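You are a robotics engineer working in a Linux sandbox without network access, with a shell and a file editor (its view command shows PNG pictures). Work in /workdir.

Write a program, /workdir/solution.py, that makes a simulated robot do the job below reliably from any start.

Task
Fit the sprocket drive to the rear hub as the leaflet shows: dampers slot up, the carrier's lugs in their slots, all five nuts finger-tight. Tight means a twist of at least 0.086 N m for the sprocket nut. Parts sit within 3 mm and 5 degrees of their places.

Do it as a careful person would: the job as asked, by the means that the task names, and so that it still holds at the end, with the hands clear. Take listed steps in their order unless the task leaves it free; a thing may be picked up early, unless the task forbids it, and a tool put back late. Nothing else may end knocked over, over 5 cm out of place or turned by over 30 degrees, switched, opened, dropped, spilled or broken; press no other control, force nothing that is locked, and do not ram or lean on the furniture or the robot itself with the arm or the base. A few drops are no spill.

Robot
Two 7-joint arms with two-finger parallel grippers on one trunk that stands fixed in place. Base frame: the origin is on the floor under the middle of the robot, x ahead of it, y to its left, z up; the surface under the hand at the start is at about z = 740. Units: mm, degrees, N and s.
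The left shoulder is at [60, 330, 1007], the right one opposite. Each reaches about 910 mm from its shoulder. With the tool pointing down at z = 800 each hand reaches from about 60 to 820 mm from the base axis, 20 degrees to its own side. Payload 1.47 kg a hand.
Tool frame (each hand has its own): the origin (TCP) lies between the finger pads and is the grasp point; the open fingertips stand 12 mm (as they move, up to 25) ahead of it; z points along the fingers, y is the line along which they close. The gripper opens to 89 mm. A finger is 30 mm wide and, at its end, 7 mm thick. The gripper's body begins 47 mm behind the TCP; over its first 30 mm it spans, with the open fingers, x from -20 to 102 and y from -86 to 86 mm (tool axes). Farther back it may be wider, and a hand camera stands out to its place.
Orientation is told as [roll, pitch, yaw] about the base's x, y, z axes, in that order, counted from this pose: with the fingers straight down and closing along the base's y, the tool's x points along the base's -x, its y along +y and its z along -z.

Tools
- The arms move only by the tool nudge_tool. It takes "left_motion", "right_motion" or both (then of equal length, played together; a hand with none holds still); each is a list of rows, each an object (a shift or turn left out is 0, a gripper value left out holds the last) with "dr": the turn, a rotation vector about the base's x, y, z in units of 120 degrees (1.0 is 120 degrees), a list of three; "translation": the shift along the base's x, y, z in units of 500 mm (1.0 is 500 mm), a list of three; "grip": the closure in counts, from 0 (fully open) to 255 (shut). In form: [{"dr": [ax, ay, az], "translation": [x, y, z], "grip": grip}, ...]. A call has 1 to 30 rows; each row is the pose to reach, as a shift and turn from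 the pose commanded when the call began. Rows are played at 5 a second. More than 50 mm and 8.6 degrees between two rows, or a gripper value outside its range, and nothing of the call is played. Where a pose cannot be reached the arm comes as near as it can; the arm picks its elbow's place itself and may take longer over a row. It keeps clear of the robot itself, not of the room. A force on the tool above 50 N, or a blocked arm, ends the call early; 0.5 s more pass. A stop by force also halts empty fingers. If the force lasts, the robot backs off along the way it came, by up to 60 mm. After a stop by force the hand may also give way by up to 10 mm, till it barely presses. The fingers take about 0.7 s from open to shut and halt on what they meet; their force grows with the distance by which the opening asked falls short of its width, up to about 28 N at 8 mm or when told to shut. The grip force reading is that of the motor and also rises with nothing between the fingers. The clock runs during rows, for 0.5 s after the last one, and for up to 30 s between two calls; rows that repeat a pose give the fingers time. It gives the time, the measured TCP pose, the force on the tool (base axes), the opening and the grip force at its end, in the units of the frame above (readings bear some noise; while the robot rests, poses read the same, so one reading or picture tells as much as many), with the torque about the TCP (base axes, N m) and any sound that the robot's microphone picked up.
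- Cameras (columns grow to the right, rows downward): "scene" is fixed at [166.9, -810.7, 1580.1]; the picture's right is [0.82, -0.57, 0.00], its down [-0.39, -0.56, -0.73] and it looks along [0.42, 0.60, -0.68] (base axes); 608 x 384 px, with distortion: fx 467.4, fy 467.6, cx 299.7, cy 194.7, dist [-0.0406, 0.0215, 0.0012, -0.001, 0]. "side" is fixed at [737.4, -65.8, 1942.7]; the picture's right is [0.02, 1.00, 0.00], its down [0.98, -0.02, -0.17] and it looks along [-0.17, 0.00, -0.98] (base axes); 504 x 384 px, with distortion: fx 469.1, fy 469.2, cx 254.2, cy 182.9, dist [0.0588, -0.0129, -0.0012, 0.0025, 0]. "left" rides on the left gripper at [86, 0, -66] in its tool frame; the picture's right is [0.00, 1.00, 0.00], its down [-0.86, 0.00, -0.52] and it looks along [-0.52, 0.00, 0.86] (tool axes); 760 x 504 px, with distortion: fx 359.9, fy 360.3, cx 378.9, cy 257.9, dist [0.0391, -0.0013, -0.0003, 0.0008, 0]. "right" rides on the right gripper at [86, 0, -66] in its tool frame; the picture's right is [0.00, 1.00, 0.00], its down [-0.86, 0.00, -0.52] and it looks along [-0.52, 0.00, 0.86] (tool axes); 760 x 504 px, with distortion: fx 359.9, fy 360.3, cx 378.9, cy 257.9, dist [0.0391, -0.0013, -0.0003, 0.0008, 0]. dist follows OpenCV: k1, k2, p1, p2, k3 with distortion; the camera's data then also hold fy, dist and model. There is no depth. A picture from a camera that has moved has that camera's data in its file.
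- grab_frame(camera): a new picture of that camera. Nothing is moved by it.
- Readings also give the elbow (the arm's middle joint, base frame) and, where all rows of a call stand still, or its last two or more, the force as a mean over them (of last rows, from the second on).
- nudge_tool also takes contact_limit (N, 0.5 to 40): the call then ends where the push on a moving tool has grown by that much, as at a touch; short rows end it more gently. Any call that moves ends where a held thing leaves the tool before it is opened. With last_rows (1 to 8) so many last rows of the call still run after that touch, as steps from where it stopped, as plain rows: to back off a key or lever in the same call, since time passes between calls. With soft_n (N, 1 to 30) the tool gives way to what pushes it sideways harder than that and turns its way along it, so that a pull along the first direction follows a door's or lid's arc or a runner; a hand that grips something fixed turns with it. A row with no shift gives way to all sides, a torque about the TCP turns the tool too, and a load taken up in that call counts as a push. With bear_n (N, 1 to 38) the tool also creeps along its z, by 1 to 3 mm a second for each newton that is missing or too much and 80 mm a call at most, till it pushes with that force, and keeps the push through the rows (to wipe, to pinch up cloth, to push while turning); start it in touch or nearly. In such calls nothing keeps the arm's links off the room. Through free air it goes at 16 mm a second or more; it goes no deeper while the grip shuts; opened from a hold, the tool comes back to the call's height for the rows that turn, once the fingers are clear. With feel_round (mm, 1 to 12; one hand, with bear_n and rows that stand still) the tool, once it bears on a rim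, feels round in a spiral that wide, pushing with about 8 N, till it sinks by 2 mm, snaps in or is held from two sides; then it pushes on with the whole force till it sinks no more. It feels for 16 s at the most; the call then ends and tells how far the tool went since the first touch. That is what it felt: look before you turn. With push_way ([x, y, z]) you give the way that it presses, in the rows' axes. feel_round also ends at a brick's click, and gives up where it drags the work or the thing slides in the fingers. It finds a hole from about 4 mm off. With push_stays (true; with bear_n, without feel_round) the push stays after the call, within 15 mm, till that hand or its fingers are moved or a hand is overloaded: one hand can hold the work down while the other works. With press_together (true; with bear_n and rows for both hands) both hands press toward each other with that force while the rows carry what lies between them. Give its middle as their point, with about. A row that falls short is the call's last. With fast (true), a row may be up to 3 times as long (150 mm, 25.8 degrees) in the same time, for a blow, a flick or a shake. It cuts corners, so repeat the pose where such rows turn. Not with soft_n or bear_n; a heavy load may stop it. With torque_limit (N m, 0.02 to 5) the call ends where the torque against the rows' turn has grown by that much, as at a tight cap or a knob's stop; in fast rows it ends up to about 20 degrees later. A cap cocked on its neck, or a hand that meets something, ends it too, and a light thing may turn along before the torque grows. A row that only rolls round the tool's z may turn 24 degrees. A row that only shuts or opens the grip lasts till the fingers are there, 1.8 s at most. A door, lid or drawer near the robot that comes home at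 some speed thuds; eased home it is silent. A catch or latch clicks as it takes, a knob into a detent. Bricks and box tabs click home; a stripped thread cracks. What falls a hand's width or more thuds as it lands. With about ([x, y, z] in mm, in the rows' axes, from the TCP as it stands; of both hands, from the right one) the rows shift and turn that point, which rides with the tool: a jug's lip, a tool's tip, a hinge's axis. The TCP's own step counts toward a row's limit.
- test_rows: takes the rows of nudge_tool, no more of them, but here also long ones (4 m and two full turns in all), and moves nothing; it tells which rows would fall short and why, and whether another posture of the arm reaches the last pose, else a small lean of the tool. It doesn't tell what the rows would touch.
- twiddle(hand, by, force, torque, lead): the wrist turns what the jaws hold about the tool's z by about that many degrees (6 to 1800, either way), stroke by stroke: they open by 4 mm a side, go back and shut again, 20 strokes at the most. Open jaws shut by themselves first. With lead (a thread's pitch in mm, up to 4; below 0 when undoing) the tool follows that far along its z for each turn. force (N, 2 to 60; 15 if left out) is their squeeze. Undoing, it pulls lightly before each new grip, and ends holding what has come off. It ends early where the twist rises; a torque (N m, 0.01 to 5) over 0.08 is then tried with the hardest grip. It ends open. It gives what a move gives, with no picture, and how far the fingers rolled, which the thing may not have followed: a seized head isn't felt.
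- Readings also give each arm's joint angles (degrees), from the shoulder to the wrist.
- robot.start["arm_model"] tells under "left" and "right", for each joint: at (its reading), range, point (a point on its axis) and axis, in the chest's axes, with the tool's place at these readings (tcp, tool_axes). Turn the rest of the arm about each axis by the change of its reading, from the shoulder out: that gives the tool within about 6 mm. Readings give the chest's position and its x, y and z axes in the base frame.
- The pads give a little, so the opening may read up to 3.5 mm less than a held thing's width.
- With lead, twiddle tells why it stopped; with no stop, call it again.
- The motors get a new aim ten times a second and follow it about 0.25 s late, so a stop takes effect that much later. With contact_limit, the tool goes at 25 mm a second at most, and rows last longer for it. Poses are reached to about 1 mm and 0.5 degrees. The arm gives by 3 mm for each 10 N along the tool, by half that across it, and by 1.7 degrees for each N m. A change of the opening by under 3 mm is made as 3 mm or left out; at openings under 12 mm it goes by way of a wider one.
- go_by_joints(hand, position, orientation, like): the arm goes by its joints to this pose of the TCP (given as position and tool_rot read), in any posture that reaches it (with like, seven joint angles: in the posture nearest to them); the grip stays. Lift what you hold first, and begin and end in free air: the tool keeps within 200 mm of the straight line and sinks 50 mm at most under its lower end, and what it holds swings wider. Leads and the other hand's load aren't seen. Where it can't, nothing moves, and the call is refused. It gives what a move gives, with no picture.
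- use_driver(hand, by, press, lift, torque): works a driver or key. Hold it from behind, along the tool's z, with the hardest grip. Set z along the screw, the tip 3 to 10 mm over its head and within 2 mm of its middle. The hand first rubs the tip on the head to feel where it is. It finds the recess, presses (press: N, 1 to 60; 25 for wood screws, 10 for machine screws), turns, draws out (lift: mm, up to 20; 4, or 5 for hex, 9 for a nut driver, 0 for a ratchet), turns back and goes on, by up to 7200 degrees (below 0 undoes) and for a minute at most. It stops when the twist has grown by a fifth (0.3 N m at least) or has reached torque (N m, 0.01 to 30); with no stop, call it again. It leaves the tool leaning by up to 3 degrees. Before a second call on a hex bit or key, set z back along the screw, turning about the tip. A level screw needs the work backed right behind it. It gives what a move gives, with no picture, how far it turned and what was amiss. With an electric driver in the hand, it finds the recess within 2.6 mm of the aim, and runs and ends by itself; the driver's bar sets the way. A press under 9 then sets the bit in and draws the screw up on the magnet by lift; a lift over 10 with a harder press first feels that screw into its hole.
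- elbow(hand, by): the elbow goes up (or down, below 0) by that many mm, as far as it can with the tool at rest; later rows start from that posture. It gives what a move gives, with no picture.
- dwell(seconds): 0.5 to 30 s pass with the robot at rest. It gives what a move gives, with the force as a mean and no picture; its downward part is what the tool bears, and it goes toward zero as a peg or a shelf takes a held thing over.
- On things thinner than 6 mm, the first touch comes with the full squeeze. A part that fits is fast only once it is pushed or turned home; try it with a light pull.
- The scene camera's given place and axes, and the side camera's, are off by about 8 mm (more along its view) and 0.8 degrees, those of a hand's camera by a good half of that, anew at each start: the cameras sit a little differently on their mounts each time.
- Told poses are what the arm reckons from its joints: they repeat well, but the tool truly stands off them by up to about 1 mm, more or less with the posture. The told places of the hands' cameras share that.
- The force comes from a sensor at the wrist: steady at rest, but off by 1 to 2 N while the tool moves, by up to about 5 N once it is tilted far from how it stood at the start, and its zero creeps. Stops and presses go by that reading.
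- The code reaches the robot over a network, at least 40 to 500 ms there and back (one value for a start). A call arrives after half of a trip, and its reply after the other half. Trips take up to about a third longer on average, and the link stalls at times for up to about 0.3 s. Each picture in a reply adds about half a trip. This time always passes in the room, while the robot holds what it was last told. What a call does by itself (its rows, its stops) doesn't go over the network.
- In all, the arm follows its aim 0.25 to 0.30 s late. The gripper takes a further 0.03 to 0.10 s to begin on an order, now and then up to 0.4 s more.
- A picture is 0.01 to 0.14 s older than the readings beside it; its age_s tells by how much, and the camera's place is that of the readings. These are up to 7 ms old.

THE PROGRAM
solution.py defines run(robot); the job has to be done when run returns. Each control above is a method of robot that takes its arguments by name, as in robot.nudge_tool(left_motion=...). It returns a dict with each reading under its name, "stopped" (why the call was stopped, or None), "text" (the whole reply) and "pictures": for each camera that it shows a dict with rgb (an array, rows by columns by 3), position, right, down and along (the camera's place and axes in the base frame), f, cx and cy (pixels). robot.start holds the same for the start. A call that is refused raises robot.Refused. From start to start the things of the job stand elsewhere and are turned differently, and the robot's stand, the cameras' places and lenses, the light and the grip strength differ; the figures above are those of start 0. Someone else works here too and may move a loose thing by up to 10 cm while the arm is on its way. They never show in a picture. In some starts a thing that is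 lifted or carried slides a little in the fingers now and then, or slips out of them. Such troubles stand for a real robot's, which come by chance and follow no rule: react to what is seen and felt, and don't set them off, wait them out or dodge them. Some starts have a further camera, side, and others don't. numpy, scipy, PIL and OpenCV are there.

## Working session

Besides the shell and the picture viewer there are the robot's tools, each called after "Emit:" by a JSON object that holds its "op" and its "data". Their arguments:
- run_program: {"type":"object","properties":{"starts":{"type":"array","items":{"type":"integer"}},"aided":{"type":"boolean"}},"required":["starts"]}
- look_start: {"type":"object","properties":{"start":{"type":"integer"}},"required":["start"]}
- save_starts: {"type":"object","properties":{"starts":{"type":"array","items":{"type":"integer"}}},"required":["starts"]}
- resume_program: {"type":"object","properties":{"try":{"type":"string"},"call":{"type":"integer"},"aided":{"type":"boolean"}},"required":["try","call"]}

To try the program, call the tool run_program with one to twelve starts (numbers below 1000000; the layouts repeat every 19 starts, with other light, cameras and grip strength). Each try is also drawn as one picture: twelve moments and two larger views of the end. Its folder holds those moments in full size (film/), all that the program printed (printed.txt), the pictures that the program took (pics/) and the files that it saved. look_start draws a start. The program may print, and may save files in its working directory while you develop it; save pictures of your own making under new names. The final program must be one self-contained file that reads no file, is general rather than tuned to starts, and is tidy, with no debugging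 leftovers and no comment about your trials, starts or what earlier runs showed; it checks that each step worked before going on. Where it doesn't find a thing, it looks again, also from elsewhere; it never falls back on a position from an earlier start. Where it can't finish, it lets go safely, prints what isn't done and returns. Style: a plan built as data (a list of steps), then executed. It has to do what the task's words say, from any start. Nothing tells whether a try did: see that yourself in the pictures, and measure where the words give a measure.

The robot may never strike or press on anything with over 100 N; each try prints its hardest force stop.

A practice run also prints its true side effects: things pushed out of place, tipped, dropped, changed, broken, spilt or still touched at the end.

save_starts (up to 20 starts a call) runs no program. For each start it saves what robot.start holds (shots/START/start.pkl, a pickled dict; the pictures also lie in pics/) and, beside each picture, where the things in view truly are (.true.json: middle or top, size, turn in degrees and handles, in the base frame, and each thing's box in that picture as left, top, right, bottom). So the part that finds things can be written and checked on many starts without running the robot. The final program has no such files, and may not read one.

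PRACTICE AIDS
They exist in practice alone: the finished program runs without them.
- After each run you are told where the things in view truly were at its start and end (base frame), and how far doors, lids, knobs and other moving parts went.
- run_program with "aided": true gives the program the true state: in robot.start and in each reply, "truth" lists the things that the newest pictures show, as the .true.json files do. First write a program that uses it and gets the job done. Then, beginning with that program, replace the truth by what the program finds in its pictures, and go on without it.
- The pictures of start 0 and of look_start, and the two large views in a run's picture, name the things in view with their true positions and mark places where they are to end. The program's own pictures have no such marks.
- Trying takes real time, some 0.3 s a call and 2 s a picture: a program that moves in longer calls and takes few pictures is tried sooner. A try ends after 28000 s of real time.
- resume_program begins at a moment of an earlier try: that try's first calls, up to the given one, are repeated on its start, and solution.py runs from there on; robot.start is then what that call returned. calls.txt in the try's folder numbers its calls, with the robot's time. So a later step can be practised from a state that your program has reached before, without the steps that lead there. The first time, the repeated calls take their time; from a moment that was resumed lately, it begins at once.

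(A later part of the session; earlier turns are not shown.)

```bash
cd /workdir && cat src/a_geometry.py src/b_shapes.py src/c_parts.py
```

```text
import math
from collections import namedtuple
from dataclasses import dataclass

import cv2
import numpy as np
from scipy import ndimage
from scipy.spatial.transform import Rotation

HANDS = ("left", "right")
TABLE_Z = 740.0
UP = np.array([0.0, 0.0, 1.0])
ORIGIN = np.zeros(3)
FIFTHS = 72.0 * np.arange(5)
POCKET_RADIUS = 47.5
STUD_RADIUS = 55.0


# ---------------------------------------------------------------- poses (4 x 4)

def turn(vector):
    return Rotation.from_rotvec(np.asarray(vector, float), degrees=True).as_matrix()


def turn_between(a, b):
    """The rotation vector, in degrees, that takes pose a's axes to pose b's."""
    return Rotation.from_matrix(b[:3, :3] @ a[:3, :3].T).as_rotvec(degrees=True)


def offset(a, b):
    """The shift and the turn from pose a to pose b."""
    return np.r_[b[:3, 3] - a[:3, 3], turn_between(a, b)]


def pose(at=(0, 0, 0), yaw=0.0, axes=None):
    result = np.eye(4)
    c, s = math.cos(math.radians(yaw)), math.sin(math.radians(yaw))
    result[:3, :3] = [[c, -s, 0], [s, c, 0], [0, 0, 1]] if axes is None else axes
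    result[:3, 3] = at
    return result


def inverse(frame):
    return pose(-frame[:3, 3] @ frame[:3, :3], axes=frame[:3, :3].T)


def apply(frame, points):
    return np.asarray(points, float) @ frame[:3, :3].T + frame[:3, 3]


def moved(frame, shift=(0, 0, 0), rotation=None):
    """The pose shifted, and turned about its own origin, in the outer axes."""
    axes = frame[:3, :3] if rotation is None else turn(rotation) @ frame[:3, :3]
    return pose(frame[:3, 3] + shift, axes=axes)


def raised(frame, height):
    return moved(frame, height * UP)


def yaw_of(frame):
    return math.degrees(math.atan2(frame[1, 0], frame[0, 0]))


def tilt_of(frame):
    return math.degrees(math.acos(np.clip(frame[2, 2], -1, 1)))


def wrap(angle, period=360.0):
    return (angle + period / 2) % period - period / 2


def polar(radius, angle, z=0.0):
    a = np.radians(angle)
    return np.stack(np.broadcast_arrays(radius * np.cos(a), radius * np.sin(a), z), -1).astype(float)


def length(vector):
    return float(np.linalg.norm(vector))


def apart(a, b):
    """The level distance between two poses."""
    return length(a[:2, 3] - b[:2, 3])


# ---------------------------------------------------------------- shapes of the parts

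def arc(radius, z, start=0.0, end=360.0, centre=(0, 0, 0), spacing=2.5):
    count = max(2, round(math.radians(end - start) * radius / spacing))
    angles = start + (end - start) * (np.arange(count) + 0.5) / count
    return np.hstack([polar(radius, angles, z) + centre, polar(1.0, angles + 90)])


def line(a, b, spacing=2.0):
    a, b = np.asarray(a, float), np.asarray(b, float)
    count = max(2, round(length(b - a) / spacing))
    points = a + np.outer((np.arange(count) + 0.5) / count, b - a)
    return np.hstack([points, np.tile((b - a) / length(b - a), (count, 1))])


def repeated(curve, angles):
    return np.vstack([(curve.reshape(-1, 3) @ turn(a * UP).T).reshape(-1, 6) for a in angles])


def folded(points, period, phase=0.0):
    """Radius, and the coordinates in the nearest of the sectors that repeat round z."""
    radius = np.hypot(points[..., 0], points[..., 1])
    angle = np.radians(wrap(np.degrees(np.arctan2(points[..., 1], points[..., 0])) - phase, period))
    return radius, radius * np.cos(angle), np.abs(radius * np.sin(angle)), points[..., 2]


class Shape:
    """A part's edges (points with tangents), its upright cylinders and its solid."""

    STEPS = np.r_[1.2, 2.0, np.arange(3.0, 30, 2.0), np.arange(30.0, 150, 5.0)]

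    def __init__(self, curves, posts, solid):
        self.curves, self.posts, self.solid = curves, posts, solid

    def edges(self, eye):
        """All edges, with the cylinders' outlines as they appear from the eye."""
        curves = list(self.curves)
        for centre, radius, low, high in self.posts:
            way = (eye - centre)[:2]
            heading = math.degrees(math.atan2(way[1], way[0]))
            spread = math.degrees(math.acos(min(1.0, radius / max(length(way), 1e-6))))
            for side in (-spread, spread):
                foot = centre + polar(radius, heading + side)
                curves.append(line(foot + low * UP, foot + high * UP))
        return np.vstack(curves)

    def hides(self, points, eye):
        rays = eye - points
        rays /= np.linalg.norm(rays, axis=1, keepdims=True)
        return self.solid(points[:, None] + self.STEPS[:, None] * rays[:, None]).any(axis=1)


def mirrored(*curves):
    return [np.vstack([curve, curve * [1, -1, 1, 1, -1, 1]]) for curve in curves]


def tip_length(opening):
    """How far the fingertips stand ahead of the TCP; they swing on 55 mm links."""
    return math.sqrt(55.0 ** 2 - (opening / 2 - 9.5) ** 2) - 30.4


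def finger_shape(opening, margin=-1.0):
    """Both fingers in the tool's frame, their solid grown by the margin."""
    y, z = opening / 2, tip_length(opening) - 1.5

    def solid(p):
        out, back = np.abs(p[..., 1]) - y, z - p[..., 2]
        thickness = np.where(back > 12.7 - margin, 13 + np.maximum(0, back - 30), 7.6)
        return (np.abs(p[..., 0]) < 15 + margin) & (out > -margin) & (back > -margin) & (out < thickness + margin)

    return Shape(mirrored(line([15.3, y + 1, z], [15.3, y + 6.6, z], 1),
                          line([15.3, y + 7.6, z - 1], [15.3, y + 7.6, z - 10.7]),
                          line([15.3, y + 8.6, z - 12.7], [15.3, y + 11.9, z - 12.7], 1),
                          line([15.3, y + 12.9, z - 13.7], [15.3, y + 12.9, z - 30]),
                          line([12, y, z], [-12, y, z]),
                          line([-14, y, z - 2], [-14, y, z - 25])), [], solid)


def hub_shape():
    """The origin lies on the axle, level with the rim; x runs along a rib."""
    def solid(p):
        r, _, y, z = folded(p, 72)
        walls = (r < 29) | ((r > 66.3) & (r < 71.7)) | ((y < 2.3) & (r < 70))
        return z < np.select([r < 8.1, walls, r < 70, r < 87], [45.7, -1.8, -24, -27.3], -np.inf)

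    ribs = repeated(mirrored(line([32, 2.3, -1.2], [64, 2.3, -1.2]))[0], FIFTHS)
    return Shape([arc(71.7, 0), arc(66.1, 0), arc(29, -0.3), ribs, arc(87.9, -26.1), arc(5.5, 48.1, spacing=1.5)],
                 [(ORIGIN, 8.3, 5, 40)], solid)


def damper_shape():
    """The origin lies under the slot's middle; x runs along the slot, to the round side."""
    axle = np.array([-POCKET_RADIUS, 0, 0])

    def solid(p):
        x, y, z = p[..., 0] + POCKET_RADIUS, np.abs(p[..., 1]), p[..., 2]
        wedges = (x > 30.8) & (y > 6.2) & (np.hypot(x, y) < 62.6) & (y < 0.735 * x - 5.2) & (z < 20.1)
        return (z > 0.3) & (wedges | ((np.abs(x - 48) < 9.7) & (y < 7) & (z < 3.7)))

    curves = []
    for z, grown in ((0, 0.3), (20.4, 0)):
        corners = axle + [polar(62.9 + grown, 5.4, z), [30.5 - grown, 5.9, z],
                          [30.5 - grown, 17.6 + grown / 2, z], polar(62.9 + grown, 32.8 + grown, z)]
        curves += [line(a, b) for a, b in zip(corners, corners[1:])] + [arc(62.9 + grown, z, 5.4, 32.8, axle, 2)]
    return Shape(mirrored(*curves, *[line(corner - 2 * UP, corner - 19 * UP) for corner in corners]), [], solid)


def carrier_shape():
    """The origin lies on the axis, level with the lugs' ends; x points to a lug, between two studs."""
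    def solid(p):
        r, x, y, z = folded(p, 72, 36)
        return z < np.select([r < 8.8, r < 24.7, np.hypot(x - STUD_RADIUS, y) < 4.6, r < 70.5],
                             [0, 40.8 - np.maximum(0, r - 22), 39.3, 22.9], -np.inf)

    studs = polar(STUD_RADIUS, FIFTHS + 36)
    return Shape([arc(70.8, 23.3), arc(17.9, 41.2, spacing=1.5), arc(8.8, 41.2, spacing=1.5),
                  np.vstack([arc(3.9, 40.7, centre=stud, spacing=1.5) for stud in studs])],
                 [(stud, 4.9, 25.3, 38.7) for stud in studs] + [(ORIGIN, 24.9, 25.3, 37)], solid)


def sprocket_shape():
    """The origin lies in the middle of the underside; x points through a window."""
    def solid(p):
        r, _, y, z = folded(p, 72, 36)
        return (z > 0) & (z < 6.6) & (r > 25.7) & (r < 99) & ~((r > 61.6) & (r < 85.9) & (y > 16.5))

    fifth = np.vstack([arc(61.9, 7, 15.7, 56.3), arc(85.6, 7, 11.3, 60.7),
                       *mirrored(line(polar(61.9, 15.7, 7), polar(85.6, 11.3, 7))),
                       arc(5.2, 7, centre=(STUD_RADIUS, 0, 0), spacing=1.5)])
    tooth = mirrored(line(polar(97, 2.9, 7), polar(103, 1.0, 7), 4))[0]
    return Shape([arc(25.4, 7), repeated(fifth, FIFTHS + 36), repeated(tooth, np.arange(4.5, 360, 9))], [], solid)


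def nut_shape():
    """The origin lies in the middle of the flange's underside; x points to a corner."""
    def solid(p):
        r, x, _, z = folded(p, 60, 30)
        return (r > 5.7) & (z > 0.2) & (((x < 8.2) & (z < 9.9)) | ((r < 10.6) & (z < 0.9)))

    corners = repeated(line([9.8, 0, 3], [9.8, 0, 9.5], 0.8), np.arange(0, 360, 60))
    flats = repeated(line(polar(9.9, 0, 10.2), polar(9.9, 60, 10.2), 1.5), np.arange(0, 360, 60))
    return Shape([arc(10.9, 0.5, spacing=1), arc(5.4, 10.6, spacing=1), flats, corners], [], solid)


def collar_shape():
    def solid(p):
        r, z = np.hypot(p[..., 0], p[..., 1]), p[..., 2]
        return (r > 9.1) & (r < 13.7) & (z > 0.3) & (z < 15.7)

    return Shape([arc(14, 0, spacing=1.5), arc(14, 16, spacing=1.5), arc(8.8, 16, spacing=1.5)],
                 [(ORIGIN, 14, 1, 15)], solid)


@dataclass(eq=False)
class Kind:
    name: str
    shape: Shape
    radius: float
    period: float       # the turn after which it looks the same
    face: float         # the height of its widest face
    dark: bool = False
    rest: float = 0.0   # how far over the table it lies


HUB = Kind("hub", hub_shape(), radius=94, period=72, face=-28, rest=115)
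DAMPER = Kind("damper", damper_shape(), radius=35, period=360, face=18, dark=True)
CARRIER = Kind("carrier", carrier_shape(), radius=71, period=72, face=22)
SPROCKET = Kind("sprocket", sprocket_shape(), radius=104, period=72, face=6, rest=18)
NUT = Kind("nut", nut_shape(), radius=11, period=60, face=7)
COLLAR = Kind("collar", collar_shape(), radius=14, period=30, face=13, dark=True)
```

```bash
cd /workdir && cat src/d_views.py src/f_arms.py dev/logwrap.py dev/load.py
```

```text
# ---------------------------------------------------------------- pictures

class View:
    """A hand camera's picture; mount is the camera's pose on the tool, shared by the hand's views."""

    def __init__(self, picture, mount, tool, opening):
        self.mount, self.tool, self.opening = mount, tool, opening
        self.focal = np.array([picture["f"], picture.get("fy", picture["f"])], float)
        self.middle = np.array([picture["cx"], picture["cy"]], float)
        self.dist = np.array(picture.get("dist", np.zeros(5)), float)
        self.smooth = cv2.GaussianBlur(np.asarray(picture["rgb"], np.float32), (0, 0), 0.7)
        self.fingers = (finger_shape(opening, margin=2.0), tool)

    @property
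    def camera(self):
        return self.tool @ self.mount

    def project(self, points):
        local = apply(inverse(self.camera), points)
        depth = np.maximum(local[..., 2], 1.0)
        x, y = np.clip(local[..., 0] / depth, -2, 2), np.clip(local[..., 1] / depth, -2, 2)
        k1, k2, p1, p2, k3 = self.dist
        r2 = np.minimum(x * x + y * y, 2.2)
        gain = 1 + r2 * (k1 + r2 * (k2 + r2 * k3))
        bent = np.stack([x * gain + 2 * p1 * x * y + p2 * (r2 + 2 * x * x),
                         y * gain + 2 * p2 * x * y + p1 * (r2 + 2 * y * y)], -1)
        return bent * self.focal + self.middle

    def on_plane(self, pixels, z):
        matrix = np.array([[self.focal[0], 0, self.middle[0]], [0, self.focal[1], self.middle[1]], [0, 0, 1]])
        flat = cv2.undistortPoints(np.asarray(pixels, float).reshape(-1, 1, 2), matrix, self.dist)[:, 0]
        camera = self.camera
        rays = np.c_[flat, np.ones(len(flat))] @ camera[:3, :3].T
        return camera[:3, 3] + rays * ((z - camera[2, 3]) / np.minimum(rays[:, 2:], -1e-3))

    def shows(self, pixels):
        return ((pixels > 4) & (pixels < np.array(self.smooth.shape[1::-1]) - 5)).all(axis=-1)


def sample(image, pixels):
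    grid = np.asarray(pixels, np.float32)
    flat = grid.reshape(-1, grid.shape[-2], 2)
    values = cv2.remap(image, flat, None, cv2.INTER_LINEAR)
    return values.reshape(grid.shape[:-1] + image.shape[2:])


Edges = namedtuple("Edges", "points pixels normals index")


def visible_edges(view, shape, frame, others=()):
    """The shape's edge points that the view shows; others are (shape, pose) that may hide them."""
    eye = view.camera[:3, 3]
    edges = shape.edges(apply(inverse(frame), eye))
    points = apply(frame, edges[:, :3])
    pixels = view.project(points)
    along = view.project(points + 0.5 * edges[:, 3:] @ frame[:3, :3].T) - pixels
    size = np.linalg.norm(along, axis=1)
    keep = view.shows(pixels) & (size > 0.2 * np.median(size))
    for cover, place in [(shape, frame), *others]:
        back = inverse(place)
        keep[keep] = ~cover.hides(apply(back, points[keep]), apply(back, eye))
    normals = along[keep][:, ::-1] * [1, -1] / size[keep, None]
    return Edges(points[keep], pixels[keep], normals, np.flatnonzero(keep))


def find_edges(view, edges, reach):
    """For each edge point, the offset along its normal to the picture's edge, and its strength."""
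    steps = np.arange(-reach - 1, reach + 1.01, 0.5)
    across = edges.pixels[:, None] + steps[:, None] * edges.normals[:, None]
    beside = edges.normals[:, None, ::-1] * [1, -1]
    profile = sum(sample(view.smooth, across + k * beside) for k in (-1.2, 0, 1.2)) / 3
    slope = np.linalg.norm(profile[:, 2:] - profile[:, :-2], axis=2)
    contrast = slope / (2.5 + 0.03 * profile[:, 1:-1].mean(axis=2))
    before, here, after = slope[:, :-2], slope[:, 1:-1], slope[:, 2:]
    strength = (contrast ** 2 / (1 + contrast ** 2))[:, 1:-1] * ((here >= before) & (here > after))
    best = np.argmax(strength * np.exp(-0.7 * (steps[2:-2] / reach) ** 2), axis=1)
    pick = (np.arange(len(best)), best)
    bend = np.minimum(before[pick] - 2 * here[pick] + after[pick], -1e-6)
    fraction = np.clip(0.5 * (before[pick] - after[pick]) / bend, -0.5, 0.5)
    return steps[2:-2][best] + 0.5 * fraction, strength[pick]


def pixel_gradients(view, edges):
    """Pixels along each edge's normal for a millimetre along each base axis."""
    shifted = view.project(edges.points[:, None] + 0.2 * np.eye(3)) - edges.pixels[:, None]
    return np.einsum("nij,nj->ni", shifted, edges.normals) / 0.2


def grid(*spans):
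    """All combinations of offsets; each span is (half width, step)."""
    axes = [np.arange(-half, half + step / 2, step) for half, step in spans]
    return np.stack(np.meshgrid(*axes, indexing="ij"), -1).reshape(-1, len(spans))


def search(shape, frame, views, shifts, yaws=(0.0,), others=(), width=1.5):
    """The shifted and turned pose whose edges best lie on those of the pictures."""
    scores = np.zeros((len(yaws), len(shifts)))
    for view in views:
        image = np.log(cv2.GaussianBlur(view.smooth, (0, 0), 0.6 * width) + 15)
        for row, yaw in zip(scores, yaws):
            edges = visible_edges(view, shape, moved(frame, rotation=yaw * frame[:3, 2]), others)
            if len(edges.index) > 8:
                pixels = view.project(edges.points + shifts[:, None])
                step = sample(image, pixels + width * edges.normals) - sample(image, pixels - width * edges.normals)
                step = np.linalg.norm(step, axis=2) * view.shows(pixels)
                row += (step / (step + 0.25)).mean(axis=1)
    turn_index, shift_index = np.unravel_index(scores.argmax(), scores.shape)
    return moved(frame, shifts[shift_index], yaws[turn_index] * frame[:3, 2])


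def edge_equations(view, shape, frame, others, reach):
    """Rows for the part's six freedoms, the camera's six, the edge's offset and its strength."""
    edges = visible_edges(view, shape, frame, others)
    if len(edges.index) < 3:
        return np.zeros((0, 14))
    slopes, camera = pixel_gradients(view, edges), view.camera
    return np.column_stack([slopes, np.radians(np.cross(edges.points - frame[:3, 3], slopes)),
                            -slopes @ camera[:3, :3],
                            -np.radians(np.cross(edges.points - camera[:3, 3], slopes)) @ camera[:3, :3],
                            *find_edges(view, edges, reach)])


def solve_edges(matrix, offsets, strength, spread, expected, reach):
    """Least squares that discounts stray edges; also gives the share of edges that then fit."""
    prior = 1 / (np.asarray(spread, float) + 1e-4) ** 2
    change = np.zeros(len(prior))
    for _ in range(8):
        weights = strength / (1 + ((offsets - matrix @ change) / max(0.7, reach / 3)) ** 2) ** 2
        change = np.linalg.solve(matrix.T @ (matrix * weights[:, None]) + np.diag(prior),
                                 matrix.T @ (weights * offsets) + prior * expected)
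    return change, float(np.sum(strength * (np.abs(offsets - matrix @ change) < 1.2)) / max(len(offsets), 30))


def refine(shape, frame, views, spread, others=(), reaches=(5, 4, 3, 2.5, 2.5)):
    """The pose that lays the shape's edges on the pictures' and its fit; spread says how free it is."""
    guess = frame
    for reach in reaches:
        rows = np.vstack([edge_equations(view, shape, frame, [view.fingers, *others], reach) for view in views])
        change, fit = solve_edges(rows[:, :6], rows[:, 12], rows[:, 13], spread, offset(frame, guess), reach)
        frame = moved(frame, change[:3], change[3:])
    return frame, fit


# ---------------------------------------------------------------- arms

FINGERS_DOWN = np.diag([-1.0, 1.0, -1.0])
WIDE_OPEN = 89.0


def hand_pose(at, yaw, lean=(0, 0, 0)):
    return pose(at, axes=turn(lean) @ turn(yaw * UP) @ FINGERS_DOWN)


def yaw_and_lean(tool):
    axis = np.cross(UP, -tool[:3, 2])
    lean = axis / max(length(axis), 1e-9) * math.degrees(math.atan2(length(axis), -tool[2, 2]))
    return yaw_of(turn(-lean) @ tool[:3, :3] @ FINGERS_DOWN), lean


class Setback(Exception):
    """A step did not go as planned."""


class Arm:
    """One arm: its readings, its commanded pose, its moves and its camera."""

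    def __init__(self, robot, name, readings):
        self.robot, self.name, self.readings = robot, name, readings
        self.side = 1 if name == "left" else -1
        self.shoulder = np.array(readings["chest position"]) + [60.0, 330.0 * self.side, 0.0]
        self.aim = self.tool
        self.mount = pose([86.5, 0, -65.5], axes=turn([0, -31.1, 0]) @ turn([0, 0, 90]))

    def read(self, what):
        return np.array(self.readings[f"{self.name}_{what}"], float)

    @property
    def tool(self):
        axes = Rotation.from_euler("xyz", self.read("tool_rot"), degrees=True).as_matrix()
        return pose(self.read("position"), axes=axes @ FINGERS_DOWN)

    @property
    def opening(self):
        return float(self.read("opening"))

    def call(self, control, **arguments):
        reply = getattr(self.robot, control)(**arguments)
        self.readings.update(reply)
        return reply

    def look(self):
        picture = self.robot.grab_frame(camera=self.name)["pictures"][self.name]
        return View(picture, self.mount, self.tool, self.opening)

    def heading(self, point):
        way = point[:2] - self.shoulder[:2]
        return math.degrees(math.atan2(way[1], way[0]))

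    def spin(self, tool, near=160.0):
        """The tool's yaw against the line from the shoulder: about the last joint's angle plus 180."""
        return near + wrap(self.side * (yaw_and_lean(tool)[0] - self.heading(tool[:3, 3])) - near)

    def way(self, goals, step=40.0, swing=8.0):
        """Poses from the commanded one through the goals, turning the way that the wrist allows."""
        def state(tool, spin):
            return np.r_[tool[:3, 3], self.heading(tool[:3, 3]) + self.side * spin, yaw_and_lean(tool)[1]]

        spin = self.spin(self.aim, self.read("joint angles")[6] + 160)
        here, poses = state(self.aim, spin), []
        for goal in goals:
            close = self.spin(goal, spin)
            spin = close if abs(close - spin) < 20 else self.spin(goal)
            change = state(goal, spin) - here
            count = max(1, math.ceil(max(length(change[:3]) / step, length(change[3:]) / swing)))
            for k in range(1, count + 1):
                at = here + change * k / count
                poses.append(hand_pose(at[:3], at[3], at[4:]))
            here = here + change
        return poses

    def rows(self, poses):
        return [{"translation": ((p[:3, 3] - self.aim[:3, 3]) / 500).tolist(),
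                 "dr": (turn_between(self.aim, p) / 120).tolist()} for p in poses]

    def play(self, poses, opening=None, **options):
        """Plays the poses as rows; true if the robot stopped them early."""
        while poses:
            count = next((i for i, p in enumerate(poses[:30]) if length(turn_between(self.aim, p)) > 170), 30)
            batch, poses = poses[:count], poses[count:]
            rows = self.rows(batch)
            if opening is not None:
                rows[0]["grip"] = int(np.clip(round((WIDE_OPEN - opening) / 0.3515), 0, 255)) if opening else 255
            reply = self.call("nudge_tool", **{f"{self.name}_motion": rows}, **options)
            self.aim = batch[-1]
            if reply["stopped"] or "bear_n" in options:
                self.aim = self.tool
                return True
        if length(self.read("force")) < 1.5 and length(self.tool[:3, 3] - self.aim[:3, 3]) > 1.3:
            self.aim = self.tool
        return False

    def is_at(self, goal):
        return length(self.tool[:3, 3] - goal[:3, 3]) < 4 and length(turn_between(self.tool, goal)) < 2.5

    def grip(self, opening):
        self.play([self.aim], opening)
        return self.opening



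import pickle, time as _time
class Logged:
    def __init__(s,r):
        s.r=r; s.start=r.start; s.Refused=r.Refused; s.last=dict(r.start); s.pics=[]; s.n=0; s.t0=_time.time()
    def __getattr__(s,name):
        def f(**k):
            s.n+=1
            r=getattr(s.r,name)(**k)
            if name=='grab_frame':
                h=k['camera']; p=dict(r['pictures'][h]); p['hand']=h; p['tag']='c%d'%s.n; p['call']=s.n; p['truth']=r.get('truth')
                p['state']={a:b for a,b in s.last.items() if a not in('pictures','text','arm_model','truth')}
                p['sum']=int(p.pop('rgb').astype(int).sum()); s.pics.append(p); print('  #%d pic %d %s'%(s.n,len(s.pics)-1,h))
            elif name=='test_rows':
                if 'every row' not in r['text']: print('  #%d test'%s.n,r['text'][:160])
            else:
                s.last.update(r); h=k.get('hand') or ('left' if 'left_motion' in k else 'right' if 'right_motion' in k else s.h); s.h=h
                extra=[l for l in r['text'].split('\n') if not l.startswith(('left','right','chest','time'))]
                o={a:b for a,b in k.items() if 'motion' not in a and a!='hand'}
                print('  #%d'%s.n,h[0],name[:5],o or '','t',r['time'],r[h+'_position'],r[h+'_tool_rot'],'F',r[h+'_force'],'M',r[h+'_moment'],'o',r[h+'_opening'],r[h+'_finger_force'],'j',int(r[h+'_joint angles'][6]),' | '.join(extra).replace('the force on the tool changed by as much as was asked; the commanded pose now lies on the row\'s line, as far along as the tool got','touch'))
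            return r
        return f
_run=run
def run(robot):
    L=Logged(robot)
    try: _run(L)
    finally:
        pickle.dump(L.pics,open('meta.pkl','wb')); print('real',round(_time.time()-L.t0)); print(' '*2500)
import glob,pickle,os
exec(''.join(open(f).read() for f in sorted(glob.glob('/workdir/src/*.py'))))
DOWN_=np.diag([-1.,1,-1])
def mkview(p,mounts,hand=None):
    h=hand or p.get('hand'); st=p['state']
    tool=pose(st[h+'_position'],axes=Rotation.from_euler('xyz',st[h+'_tool_rot'],degrees=True).as_matrix()@DOWN_)
    v=View(p,mounts[h],tool,st[h+'_opening']); v.hand=h; v.rgb=p['rgb']; return v
def draw(v,shape,T,others=(),sc=2,pad=20,gamma=.7,size=None):
    e=visible_edges(v,shape,T,others)
    if len(e.pixels)==0: return np.zeros((size or 100,size or 100,3),np.uint8)
    c=(e.pixels.min(0)+e.pixels.max(0))/2; half=(np.ptp(e.pixels,axis=0).max()/2+pad)
    if size: sc=size/2/half
    n=size or int(2*half*sc)
    M=np.array([[sc,0,n/2-c[0]*sc],[0,sc,n/2-c[1]*sc]])
    im=cv2.warpAffine(((v.rgb[:,:,::-1]/255.)**gamma*255).astype(np.uint8),M,(n,n),flags=cv2.INTER_CUBIC)
    for q in e.pixels@M[:,:2].T+M[:,2]: cv2.circle(im,(int(q[0]*8),int(q[1]*8)),7,(0,0,255),-1,cv2.LINE_AA,3)
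    return im[::-1,::-1].copy()
def sheet(ims,cols,name='/workdir/v/a.png'):
    ims=list(ims)
    while len(ims)%cols: ims.append(ims[0]*0)
    cv2.imwrite(name,np.vstack([np.hstack(ims[i:i+cols]) for i in range(0,len(ims),cols)]))
def dimfit(shape,Ts,groups,mounts,free,reaches,fitdims=True,fitmount=True,names=None,fixz=(0,),verbose=True):
    """groups: list of view lists, one for each pose in Ts"""
    lab=np.concatenate([np.full(len(c),i) for i,c in enumerate(shape.curves)]); nc=len(shape.curves)
    tang=np.vstack(shape.curves)[:,3:]; keys=list(mounts); nT=len(Ts); nm=len(keys)
    for it,reach in enumerate(reaches):
        last=it==len(reaches)-1
        J=[];r=[];w=[];vi=[];L=[]
        for k,(T,views) in enumerate(zip(Ts,groups)):
          for v in views:
            e=visible_edges(v,shape,T); off,s=find_edges(v,e,reach); g=pixel_gradients(v,e)
            j=np.zeros((len(off),6*nT+6*nm+2*nc)); j[:,6*k:6*k+3]=g; j[:,6*k+3:6*k+6]=np.radians(np.cross(e.points-T[:3,3],g))
            C=v.camera; m=6*nT+6*[i for i,a in enumerate(keys) if mounts[a] is v.mount][0]
            j[:,m:m+3]=-g@C[:3,:3]; j[:,m+3:m+6]=-np.radians(np.cross(e.points-C[:3,3],g))@C[:3,:3]
            ok=np.flatnonzero(e.index<len(lab)); l=lab[e.index[ok]]
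            out=np.cross(tang[e.index[ok]],UP)@T[:3,:3].T
            j[ok,6*nT+6*nm+2*l]=(g[ok]*out).sum(1); j[ok,6*nT+6*nm+2*l+1]=g[ok]@T[:3,2]
            ll=np.full(len(off),-1); ll[ok]=l
            J.append(j);r.append(off);w.append(s);vi.append(np.full(len(off),len(vi)));L.append(ll)
        J=np.vstack(J);r=np.concatenate(r);w=np.concatenate(w);vi=np.concatenate(vi);L=np.concatenate(L)
        sig=np.r_[np.tile(free,nT),np.tile([.6,.6,.6,.07,.07,.07],nm)*fitmount,np.full(2*nc,2. if (last and fitdims) else 0)]+1e-5
        for i in fixz: sig[6*nT+6*nm+2*i+1]=1e-5
        x=np.zeros(len(sig)); x0=x.copy()
        if fitmount: x0[6*nT:6*nT+6*nm]=-np.concatenate([np.r_[mounts[a][:3,3],turn_between(np.eye(4),mounts[a])] for a in keys])
        for _ in range(8):
            W=w/(1+((r-J@x)/max(.5,reach/4))**2)**2
            x=np.linalg.solve(J.T@(J*W[:,None])+np.diag(1/sig**2),J.T@(W*r)+x0/sig**2)
        for k in range(nT): Ts[k]=moved(Ts[k],x[6*k:6*k+3],x[6*k+3:6*k+6])
        for i,a in enumerate(keys):
            m=6*nT+6*i; mounts[a][:]=mounts[a]@pose(x[m:m+3],axes=turn(x[m+3:m+6]))
    res=r-J@x
    if verbose:
        for T in Ts: print('pose',T[:3,3].round(2),round(yaw_of(T),2),'tilt',round(tilt_of(T),2))
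        for a in keys: print(a,mounts[a][:3,3].round(2),turn_between(np.eye(4),mounts[a]).round(2))
        print('median res',[round(float(np.median(abs(res[(vi==i)&(w>.5)]))),2) for i in range(vi.max()+1)])
        if fitdims:
            for i in range(nc): print(i,names[i] if names else '', 'out,dz',x[6*nT+6*nm+2*i:][:2].round(2),'n',(L==i).sum(),'good',round(float(((abs(res)<.8)*w)[L==i].mean()),2) if (L==i).any() else 0)
    return Ts

def scan(views,T,shape,rs,zs,a0=0,a1=360,rep=(0,),centre=(0,0,0)):
    """edge strength of circles over (r,z)"""
    out=np.zeros((len(zs),len(rs)))
    ang=np.concatenate([np.linspace(a0,a1,90//len(rep),endpoint=False)+k for k in rep])
    for v in views:
        g=np.log(v.smooth+15)
        for i,z in enumerate(zs):
            P=polar(rs[:,None],ang[None],z)+centre; uv=v.project(apply(T,P)); t=v.project(apply(T,P+polar(.5,ang+90)))-uv
            n=t[...,::-1]*[1,-1]; n/=np.linalg.norm(n,axis=-1,keepdims=True)
            d=np.linalg.norm(sample(g,uv+.6*n)-sample(g,uv-.6*n),axis=-1)*v.shows(uv)
            out[i]+=(d/(d+.15)).mean(1)
    return out/len(views)
def peaks(o,rs,zs,n=12):
    m=(ndimage.maximum_filter(o,9)==o); ii=np.argwhere(m); ii=ii[np.argsort(-o[m])][:n]
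    print([(round(float(rs[j]),2),round(float(zs[i]),2),round(float(o[i,j]),2)) for i,j in ii])
def heat(o,rs,zs,sc=3):
    im=cv2.applyColorMap((o/o.max()*255).astype(np.uint8),cv2.COLORMAP_TURBO); im=cv2.resize(im,None,fx=sc,fy=sc,interpolation=0)
    for j in np.flatnonzero(abs(wrap(rs,10))<1e-6): im[::4,j*sc+sc//2]=255
    for i in np.flatnonzero(abs(wrap(zs,10))<1e-6): im[i*sc+sc//2,::4]=255
    return im[::-1]
np.set_printoptions(suppress=True,linewidth=200)
_s,_c=.5165,math.sqrt(1-.5165**2)
NOM=pose([86.5,0,-65.5],axes=np.array([[0,1,0],[-_c,0,-_s],[-_s,0,_c]]).T)
def newmounts(): return {h:NOM.copy() for h in HANDS}
def mdev(m):
    d=inverse(NOM)@m; return np.r_[d[:3,3],turn_between(np.eye(4),d)]
def paramfit(items,Ts,free,mounts,D,fit,reaches,msig=(2,2,3,.2,.2,.2),show=True):
    """items: (builder(D,view), pose key or None (tool), view, others(view), weight)"""
    tk=list(Ts); nT=len(tk); nm=len(mounts); N=6*nT+6*nm+len(fit)
    for reach in reaches:
        J=[];r=[];w=[];vi=[]
        for build,key,v,others,wt in items:
            S=build(D,v); T=v.tool if key is None else Ts[key]
            e=visible_edges(v,S,T,others(v) if others else ())
            if len(e.index)<3: continue
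            off,s=find_edges(v,e,reach); g=pixel_gradients(v,e); j=np.zeros((len(off),N))
            if key is not None:
                k=tk.index(key); j[:,6*k:6*k+3]=g; j[:,6*k+3:6*k+6]=np.radians(np.cross(e.points-T[:3,3],g))
            C=v.camera; m=6*nT+6*[i for i,a in enumerate(mounts) if a is v.mount][0]
            j[:,m:m+3]=-g@C[:3,:3]; j[:,m+3:m+6]=-np.radians(np.cross(e.points-C[:3,3],g))@C[:3,:3]
            eye=apply(inverse(T),C[:3,3]); E0=S.edges(eye)
            for i,n in enumerate(fit):
                if not n.startswith(build.__name__[0]): continue
                for eps in (1e-3,-1e-3):
                    E1=build({**D,n:D[n]+eps},v).edges(eye)
                    if len(E1)==len(E0): break
                j[:,6*nT+6*nm+i]=(((E1-E0)[e.index,:3]@T[:3,:3].T)*g).sum(1)/eps
            J.append(j);r.append(off);w.append(s*wt);vi.append(np.full(len(off),len(vi)))
        J=np.vstack(J);r=np.concatenate(r);w=np.concatenate(w);vi=np.concatenate(vi)
        sig=np.r_[np.ravel([free[k] for k in tk]),np.tile(msig,nm),np.full(len(fit),1.)]+1e-5
        x=np.zeros(N); x0=x.copy(); x0[6*nT:6*nT+6*nm]=-np.concatenate([mdev(a) for a in mounts])*(msig[0]>0)
        for _ in range(8):
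            W=w/(1+((r-J@x)/max(.7,reach/3))**2)**2
            x=np.linalg.solve(J.T@(J*W[:,None])+np.diag(1/sig**2),J.T@(W*r)+x0/sig**2)
        for k,n in enumerate(tk): Ts[n]=moved(Ts[n],x[6*k:6*k+3],x[6*k+3:6*k+6])
        for i,a in enumerate(mounts):
            m=6*nT+6*i; a[:]=a@pose(x[m:m+3],axes=turn(x[m+3:m+6]))
        for i,n in enumerate(fit): D[n]+=x[6*nT+6*nm+i]
    res=r-J@x
    if show:
        for n,T in Ts.items(): print(n,T[:3,3].round(2),round(yaw_of(T),2),'tilt',round(tilt_of(T),2))
        for a in mounts: print('mount',mdev(a).round(2))
        print('res',[round(float(np.median(abs(res[(vi==i)]))),2) for i in range(vi.max()+1)])
        print({n:round(float(D[n]),2) for n in fit})
def loadrun(run):
    d=sorted(glob.glob(f'/workdir/runs/{run}*'))[0]
    P=pickle.load(open(d+'/meta.pkl','rb'))
    fs=sorted(f for f in glob.glob(d+'/pics/*.png') if not os.path.basename(f).startswith('000_'))
    fs=fs[len(fs)-len(P):]
    class Lazy(dict):
        def __missing__(s,k):
            if k!='rgb': raise KeyError(k)
            im=cv2.imread(s['file'])[:,:,::-1].copy(); assert int(im.astype(int).sum())==s['sum'],s['file']; return im
    return [Lazy(p,file=f) for p,f in zip(P,fs)]
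```

```bash
cd /workdir && cat dev/ex.py dev/e3.py dev/e4.py dev/e5.py dev/e6.py dev/e7.py dev/t4.py; grep -A12 'def coarse_mount' dev/models.py; nproc; free -g
```

```text
def go(a,*g,step=40,opening=None,**k):
    w=a.way(g,step); return a.play(w+([w[-1]]*2 if not k else []),opening,**k)
def best(a,part,place,grasps):
    return min(grasps,key=lambda g:max(abs(a.spin(part@g)-150),abs(a.spin(place@g)-150)))
def at(T,z): T=T.copy(); T[2,3]=z; return T
def truth(a,n):
    out=[]
    for t in a.robot.grab_frame(camera=a.name)['truth']:
        if any(k in t['name'] for k in n.split()): print('   TRUTH',t['name'],t['centre'],t['yaw'],t['tilt'],t['foot_top_z']); out.append(t)
    return out
def press(a,force,step=2.5,n=30):
    f0,m0=a.read('force'),a.read('moment'); c=0
    for _ in range(n):
        f,m=a.read('force')-f0,a.read('moment')-m0
        c=c+1 if f[2]>force-2 else 0
        if c>1: break
        a.play([moved(a.aim,[.2*f[0],.2*f[1],-min(step,.6*(force-f[2]))],2*m)])
def run(robot):
    R=dict(robot.start); L=Arm(robot,'left',R); A=Arm(robot,'right',R)
    def go(a,*g,step=40,opening=None,**k):
        w=a.way(g,step); return a.play(w+([w[-1]]*2 if not k else []),opening,**k)
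    def best(a,part,place,grasps):
        return min(grasps,key=lambda g:max(abs(a.spin(part@g)-150),abs(a.spin(place@g)-150)))
    def at(T,z): T=T.copy(); T[2,3]=z; return T
    go(A,hand_pose([330,-500,1050],-120))
    H=pose([450.07,.85,854.5],91.1)
    for k,(x,y,yaw) in enumerate([(330,311,-97),(602,445,-159),(319,138,-37),(418,429,135),(405,556,135)]):
        print('damper',k)
        place=H@pose(yaw=36+72*k)@pose([47.6,0,-22])
        for _ in range(3):
            part=pose([x-.7,y+.8,740],yaw)
            g=best(L,part,place,[hand_pose([0,0,22-7+tip_length(32)],s) for s in(90,-90)])
            go(L,at(part@g,980),raised(part@g,25),opening=50)
            t=min([t for t in robot.grab_frame(camera='left')['truth'] if 'damper' in t['name']],key=lambda t:math.hypot(t['centre'][0]-x,t['centre'][1]-y))
            if t['centre'][:2]==[x,y]: break
            x,y,yaw=*t['centre'][:2],t['yaw']; print('MOVED')
        go(L,part@g,step=10); L.grip(0)
        go(L,at(part@g,980),at(place@g,980),raised(place@g,27))
        go(L,raised(place@g,8),step=3,contact_limit=20)
        L.grip(38); go(L,raised(place@g,60))
        press=min([place@hand_pose([0,0,22+24.6],s) for s in (0,180)],key=lambda T:abs(L.spin(T)-150))
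        go(L,raised(press,60),raised(press,22),opening=19); print('PRESS')
        if k<2:
            sh=np.zeros(3)
            for z in range(14,-16,-3):
                go(L,moved(raised(press,z),sh))
                if k==1: sh+=L.read('force')*[.15,.15,0]; print(sh)
                if L.read('force')[2]>30: break
        elif k==2: L.play([L.aim]*12,bear_n=25,soft_n=2)
        elif k==3: L.play([L.aim]*12,bear_n=25)
        else: go(L,raised(press,-15),step=3,contact_limit=35)
        go(L,raised(L.aim,50)); L.look(); go(L,at(L.aim,980)); print('END')
    L.grip(89)
    for y in (100,200): go(L,hand_pose([450,0,950],y)); L.look()
    print('carrier')
    part=pose([468,278.85,740],78.87); place=H@pose([0,0,-15],36)
    g=hand_pose([0,0,27+tip_length(50)],0)
    go(L,at(L.aim,1000),at(part@g,1000),raised(part@g,40),opening=66); L.look()
    go(L,part@g,step=10); L.grip(0); go(L,raised(part@g,40),step=15); L.look()
    go(L,at(part@g,1000),at(place@g,1000),raised(place@g,53)); L.look()
    go(L,raised(place@g,-6),step=3,contact_limit=8); L.look(); go(L,raised(place@g,-16),step=3,contact_limit=25); L.look()
    L.grip(62); go(L,raised(place@g,80)); L.look()
    go(L,at(L.aim,1050),hand_pose([330,500,1050],120))
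def run(robot):
    R=dict(robot.start); L=Arm(robot,'left',R); A=Arm(robot,'right',R)
    def go(a,*g,step=40,opening=None,**k):
        w=a.way(g,step); return a.play(w+([w[-1]]*2 if not k else []),opening,**k)
    def best(a,part,place,grasps):
        return min(grasps,key=lambda g:max(abs(a.spin(part@g)-150),abs(a.spin(place@g)-150)))
    def at(T,z): T=T.copy(); T[2,3]=z; return T
    def truth(a,n):
        for t in robot.grab_frame(camera=a.name)['truth']:
            if any(k in t['name'] for k in n.split()): print('   TRUTH',t['name'],t['centre'],t['yaw'],t['tilt'],t['foot_top_z'])
    def press(a,force,step=2.5,n=30):
        f0,m0=a.read('force'),a.read('moment'); c=0
        for _ in range(n):
            f,m=a.read('force')-f0,a.read('moment')-m0
            print('      defl',(a.tool-a.aim)[:3,3].round(2),turn_between(a.aim,a.tool).round(2))
            c=c+1 if f[2]>force-2 else 0
            if c>1: break
            a.play([moved(a.aim,[.2*f[0],.2*f[1],-min(step,.5*(force-f[2]))],2*m)])
    H=pose([450.07,.85,854.5],91.1)
    place=H@pose(yaw=36+72*2)@pose([47.6,0,-22])
    pr=min([place@hand_pose([0,0,22+24.6],s) for s in (0,180)],key=lambda T:abs(L.spin(T)-150))
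    go(L,raised(pr,60),raised(pr,9),opening=19)
    press(L,34); go(L,raised(L.tool,60)); L.grip(89); truth(L,'damper')
    for y in (100,200,20): go(L,hand_pose([450,0,950],y)); L.look()
    print('carrier')
    part=pose([468,278.85,740],78.87); place=H@pose([0,0,-15],35)
    g=hand_pose([0,0,27+tip_length(50)],0)
    go(L,at(L.aim,1000),at(part@g,1000),raised(part@g,40),opening=66); truth(L,'carrier')
    go(L,part@g,step=10); L.grip(0); go(L,raised(part@g,40),step=15)
    go(L,at(part@g,1000),at(place@g,1000),raised(place@g,53)); L.look()
    go(L,raised(place@g,16),step=5,contact_limit=15)
    press(L,25)
    truth(L,'carrier'); go(L,L.tool)
    L.grip(62); go(L,raised(place@g,80)); truth(L,'carrier')
    L.grip(89)
    for y in (100,200): go(L,hand_pose([450,0,970],y)); L.look()
    go(L,at(L.aim,1050),hand_pose([330,500,1050],120))
    for y in (-100,-200): go(A,hand_pose([450,0,970],y)); A.look()
    for y in (-100,-200): go(A,hand_pose([488,-213,950],y)); truth(A,'rear')
def run(robot):
    R=dict(robot.start); L=Arm(robot,'left',R); A=Arm(robot,'right',R)
    part=pose([488.4,-212.6,758],-85.65-72); seat=pose([450.1,.5,862.5],126.0+72)
    g=hand_pose([41.25,0,-1.5+tip_length(41.5)],90)
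    go(A,raised(part@g,100),raised(part@g,25),opening=52); go(A,part@g,step=5,contact_limit=5); A.look(); A.grip(0)
    go(A,raised(part@g,12),step=3); truth(A,'rear')
    for s in (30,45):
        A.play([raised(part@g,12+s)]*2); truth(A,'rear'); go(A,raised(part@g,12),step=5)
    lay=seat@pose([8,0,17.5])
    go(A,at(part@g,950),at(lay@g,950),step=20); truth(A,'rear')
    go(A,raised(lay@g,-3),step=3,contact_limit=6); truth(A,'rear')
    A.grip(49); go(A,raised(lay@g,40),step=10); truth(A,'rear')
    g=hand_pose([93.7,0,-4+tip_length(21)],90)
    go(A,raised(lay@g,40),raised(lay@g,20),opening=30); A.look(); go(A,lay@g,step=5,contact_limit=5); A.grip(0); truth(A,'rear')
    go(A,raised(seat@g,18.5),step=2); truth(A,'rear')
    for z in range(16,-3,-2): go(A,raised(seat@g,z))
    truth(A,'rear'); A.grip(30); go(A,raised(seat@g,40),step=10); truth(A,'rear carrier')
    A.grip(89)
    for y in (-100,-200): go(A,hand_pose([450,0,970],y)); A.look()
    print('NUT')
    part=pose([318,-153,740],7); place=seat@pose(yaw=36)@pose([55,0,17.2])
    g=min([hand_pose([0,0,2.5+tip_length(17)],60*k) for k in range(6)],key=lambda g:abs(A.spin(part@g)-150))
    go(A,at(part@g,970),raised(part@g,25),opening=32); truth(A,'nut'); go(A,part@g,step=5,contact_limit=5); A.look(); A.grip(0); A.look()
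    T=hand_pose((place@g)[:3,3],A.heading(place[:3,3])-150)
    go(A,at(part@g,960),at(T,960),raised(T,6),step=25); truth(A,'nut')
def run(robot):
    R=dict(robot.start); L=Arm(robot,'left',R); A=Arm(robot,'right',R)
    C=pose([450.1,.5,879.7],126.0)
    for k,(x,y,yaw) in enumerate([(332,-349,78),(464,-374,-154)]):
        print('NUT')
        part=pose([x,y+.4,740],yaw); place=C@pose(yaw=36+72*(k+1))@pose([55,0,0])
        g=min([hand_pose([0,0,2.5+tip_length(17)],60*k) for k in range(6)],key=lambda g:abs(A.spin(part@g)-150))
        go(A,at(A.aim,970),at(part@g,970),raised(part@g,25),opening=32); go(A,part@g,step=5,contact_limit=5); A.look(); A.grip(0)
        T=hand_pose((place@g)[:3,3],A.heading(place[:3,3])-150)
        go(A,at(part@g,960),at(T,960),raised(T,6),step=25); A.aim=A.tool; go(A,raised(T,4)); A.look()
        if k==0:
            for z in range(2,-8,-1):
                go(A,raised(T,z))
                if A.read('force')[2]>4: break
        else:
            go(A,raised(T,-8),step=2,contact_limit=4)
        truth(A,'nut')
        for _ in range(3):
            r=A.call('twiddle',hand='right',by=360 if k==0 and _==0 else 1800,lead=1.25,torque=.15); print(r['text'][-600:] if _==0 else '',[k for k in r if not k.startswith(('left','right'))]); A.aim=A.tool
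            truth(A,'nut')
        go(A,raised(A.aim,40),step=10); A.look()
def run(robot):
    R=dict(robot.start); L=Arm(robot,'left',R); A=Arm(robot,'right',R)
    park=lambda a:hand_pose([330,a.side*560,1100],180,[0,-25,0])
    go(A,park(A))
    for a in (L,A):
        go(a,park(a))
        for x,y in ((370,550),(370,330),(370,110),(600,110),(600,330),(600,550)):
            go(a,hand_pose([x,a.side*y,1100],180,[0,-25,0])); a.look()
        go(a,park(a))
    robot.grab_frame(camera='scene')
from models import *
P=pickle.load(open('../runs/003_start4/mypics.pkl','rb')); M=newmounts(); V=[mkview(p,M) for p in P]
P0=pickle.load(open('../runs/002_start0/mypics.pkl','rb')); M0=newmounts(); W=[mkview(p,M0,'right' if i<14 else 'left') for i,p in enumerate(P0)]
ms=[M['left'],M['right'],M0['left'],M0['right']]
fi=[(fingers,None,v,None,1) for v in [V[i] for i in(0,1,6,7,13,15,17,19,21,29)]+[W[i] for i in (6,11,12,15,18,19)]]
for v in (V[0],V[6],W[6],W[15]): coarse_mount(v)
paramfit(fi,{},{},ms,D,[],[6,4,4])
Ts=dict(hr=pose([450,0,858],91),hl=pose([450,.7,858],91),c=pose([469,278,740],79),h0=pose([600,-150,858],90),c0=pose([625,77,740],-126),d0=pose([447,242,740],113),s0=pose([608,-431,758],-90),n0=pose([417,-267,740],62),s=pose([488,-213,758],-86))
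free={k:[3,3,3 if k[0]=='h' else .03,0,0,3] for k in Ts}
it=fi+[(hub,'hr',v,fmask,.3) for v in V[:6]]+[(hub,'hl',v,fmask,.3) for v in V[6:12]]+[(hub,'h0',v,fmask,.3) for v in W[5:10]]+[(carrier,'c',V[i],fmask,1) for i in (29,30,13)]+[(carrier,'c0',v,fmask,1) for v in W[14:17]]+[(damper,'d0',v,fmask,1) for v in W[17:22]]+[(sprocket,'s0',W[i],fmask,.3) for i in (10,11,5,8)]+[(nut,'n0',v,fmask,1) for v in W[12:14]]+[(sprocket,'s',V[i],lambda v:fmask(v)+[(hub(D,v),Ts['hr'])],.3) for i in (0,1,2)]
paramfit(it,Ts,free,ms,D,[],[8,6,5,4],show=False)
fit=[k for k in D if k not in('fi','hfl','dw0','dw1','dwz','sroot','stip') and k[0]!='k']
paramfit(it,Ts,free,ms,D,fit,[5,4,4,3,3,2,2,2])
sheet([draw(V[17],fingers(D,V[17]),V[17].tool,size=500,gamma=.5),draw(V[30],carrier(D,0),Ts['c'],fmask(V[30]),size=500),draw(V[7],hub(D,0),Ts['hl'],size=500)],3)
pickle.dump((D,M,M0,Ts),open('m4.pkl','wb'))
def coarse_mount(v):
    T=search(fingers(D,v),v.tool,[v],grid((7,1),(7,1),(15,1.5))@v.camera[:3,:3].T,width=2.5)
    v.mount[:]=inverse(T)@v.camera
2
               total        used        free      shared  buff/cache   available
Mem:               3           0           3           0           0           3
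Swap:              0           0           0
```

View /workdir/start0/pics/000_scene.png

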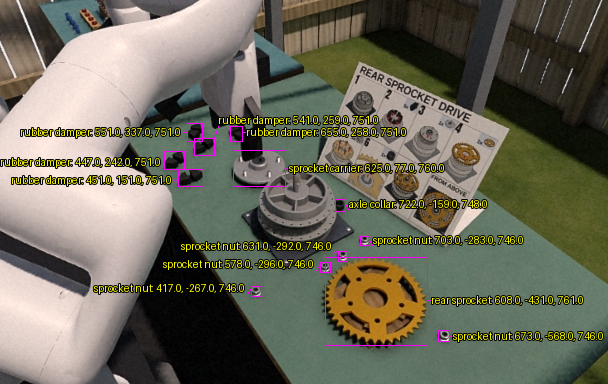

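```bash
cd /workdir/dev && cat pics.py t6.py t7.py && python3 pics.py 013_start7 0.5 4 0 1 2 3 4 5 6 7 8 9 10 11
```

```text
from load import *
import sys
# pics.py run scale cols idx...
P=loadrun(sys.argv[1]); sc=float(sys.argv[2]); ims=[]
for i in map(int,sys.argv[4:]):
    im=P[i]['rgb'][:,:,::-1]
    im=im[::-1,::-1] if P[i]['hand'] in HANDS else cv2.resize(im,(760,504))
    im=cv2.resize(((im/255.)**.7*255).astype(np.uint8),None,fx=sc,fy=sc,interpolation=cv2.INTER_AREA); cv2.putText(im,f"{i} {P[i]['tag']}",(5,20),0,.6,(0,255,255),2); ims.append(im)
sheet(ims,int(sys.argv[3]))
from models import *
rng=np.random.default_rng(0)
can=np.full((800,1500,3),255,np.uint8); data=[]
for s in (0,1,2,3,5,6,7,8,9,10,11,12):
    P=loadrun(f'013_start{s}')[:12]; M=newmounts(); V=[mkview(p,M) for p in P]
    for i in (4,10): coarse_mount(V[i])
    th={(t['name'],tuple(t['centre'])):t for p in P for t in p['truth']}.values()
    for v,p in zip(V,P):
        for t in p['truth']:
            T=pose([*t['centre'][:2],740],t['yaw'])
            if length(v.camera[:2,3]-T[:2,3])>260: continue
            if 'damper' in t['name']: pts=[(1,np.c_[rng.uniform(-8,8,20),rng.uniform(10,18,20)*rng.choice([-1,1],20),np.full(20,22)]),(0,polar(rng.uniform(50,55,20),rng.uniform(0,360,20)))]
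            elif 'carrier' in t['name']: pts=[(2,polar(rng.uniform(30,66,60),rng.uniform(0,360,60),23))]
            elif 'nut' in t['name']: pts=[(3,polar(rng.uniform(0,8,20),rng.uniform(0,360,20),8)),(0,polar(rng.uniform(22,26,20),rng.uniform(0,360,20)))]
            else: continue
            for c,q in pts:
                q=apply(T,q); uv=v.project(q); ok=v.shows(uv)&(uv[:,1]<320)&(q[:,0]>240)
                if ok.any(): data+= [(s,c,*x) for x in sample(v.smooth,uv[ok])]
d=np.array(data); np.save('/tmp/col.npy',d); rng.shuffle(d)
for s,c,R,G,B in d:
    col=[(0,160,0),(0,0,0),(0,0,255),(255,0,0)][int(c)]
    cv2.circle(can,(int(200+800*np.log((G+10)/(R+10))),int(400-1200*np.log((G+10)/(B+10)))),1,col,-1)
    cv2.circle(can,(int(800+200*np.log((G+10)/10)),int(600-1500*(np.log(G+10)-.55*np.log(R+10)-.45*np.log(B+10)))),1,col,-1)
can[400,:750]=128;can[:,200]=128;can[600,800:]=128;can[450,800::3]=128;can[300,800::3]=128
cv2.imwrite('../v/a.png',can)
from load import *
print(mdev(pose([86.5, 0, -65.5], axes=turn([0, -31.1, 0]) @ turn([0, 0, 90]))))
D,M,M0,Ts=pickle.load(open('m4.pkl','rb'))
P=loadrun('012'); V=[mkview(p,M) for p in P]
g=[(0,pose([332,-348.6,740],78)),(7,pose([464,-373.6,740],-154)),(1,V[1].tool@inverse(hand_pose([0,0,27.3],0))),(8,V[8].tool@inverse(hand_pose([0,0,27.1],0))),(3,pose([417.7,-44.3,877.5],126)),(5,pose([417.7,-44.3,870],118)),(6,pose([417.7,-44.3,870],118))]
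ims=[]
for i,T in g:
    T2,f=refine(NUT.shape,T,[V[i]],[2,2,0,0,0,10]); T3,f3=refine(NUT.shape,T2,[V[i]],[2,2,2,5,5,10]); print(offset(T,T2).round(2),round(f,2),offset(T,T3).round(2),round(f3,2)); ims.append(draw(V[i],NUT.shape,T2,[V[i].fingers],size=380,pad=8))
P=loadrun('011'); v=mkview(P[9],M); T=pose([278,23,740]); T2,f=refine(COLLAR.shape,T,[v],[2,2,0,0,0,0]); print(offset(T,T2),f); ims.append(draw(v,COLLAR.shape,T2,size=380,pad=8))
sheet(ims,4)
```

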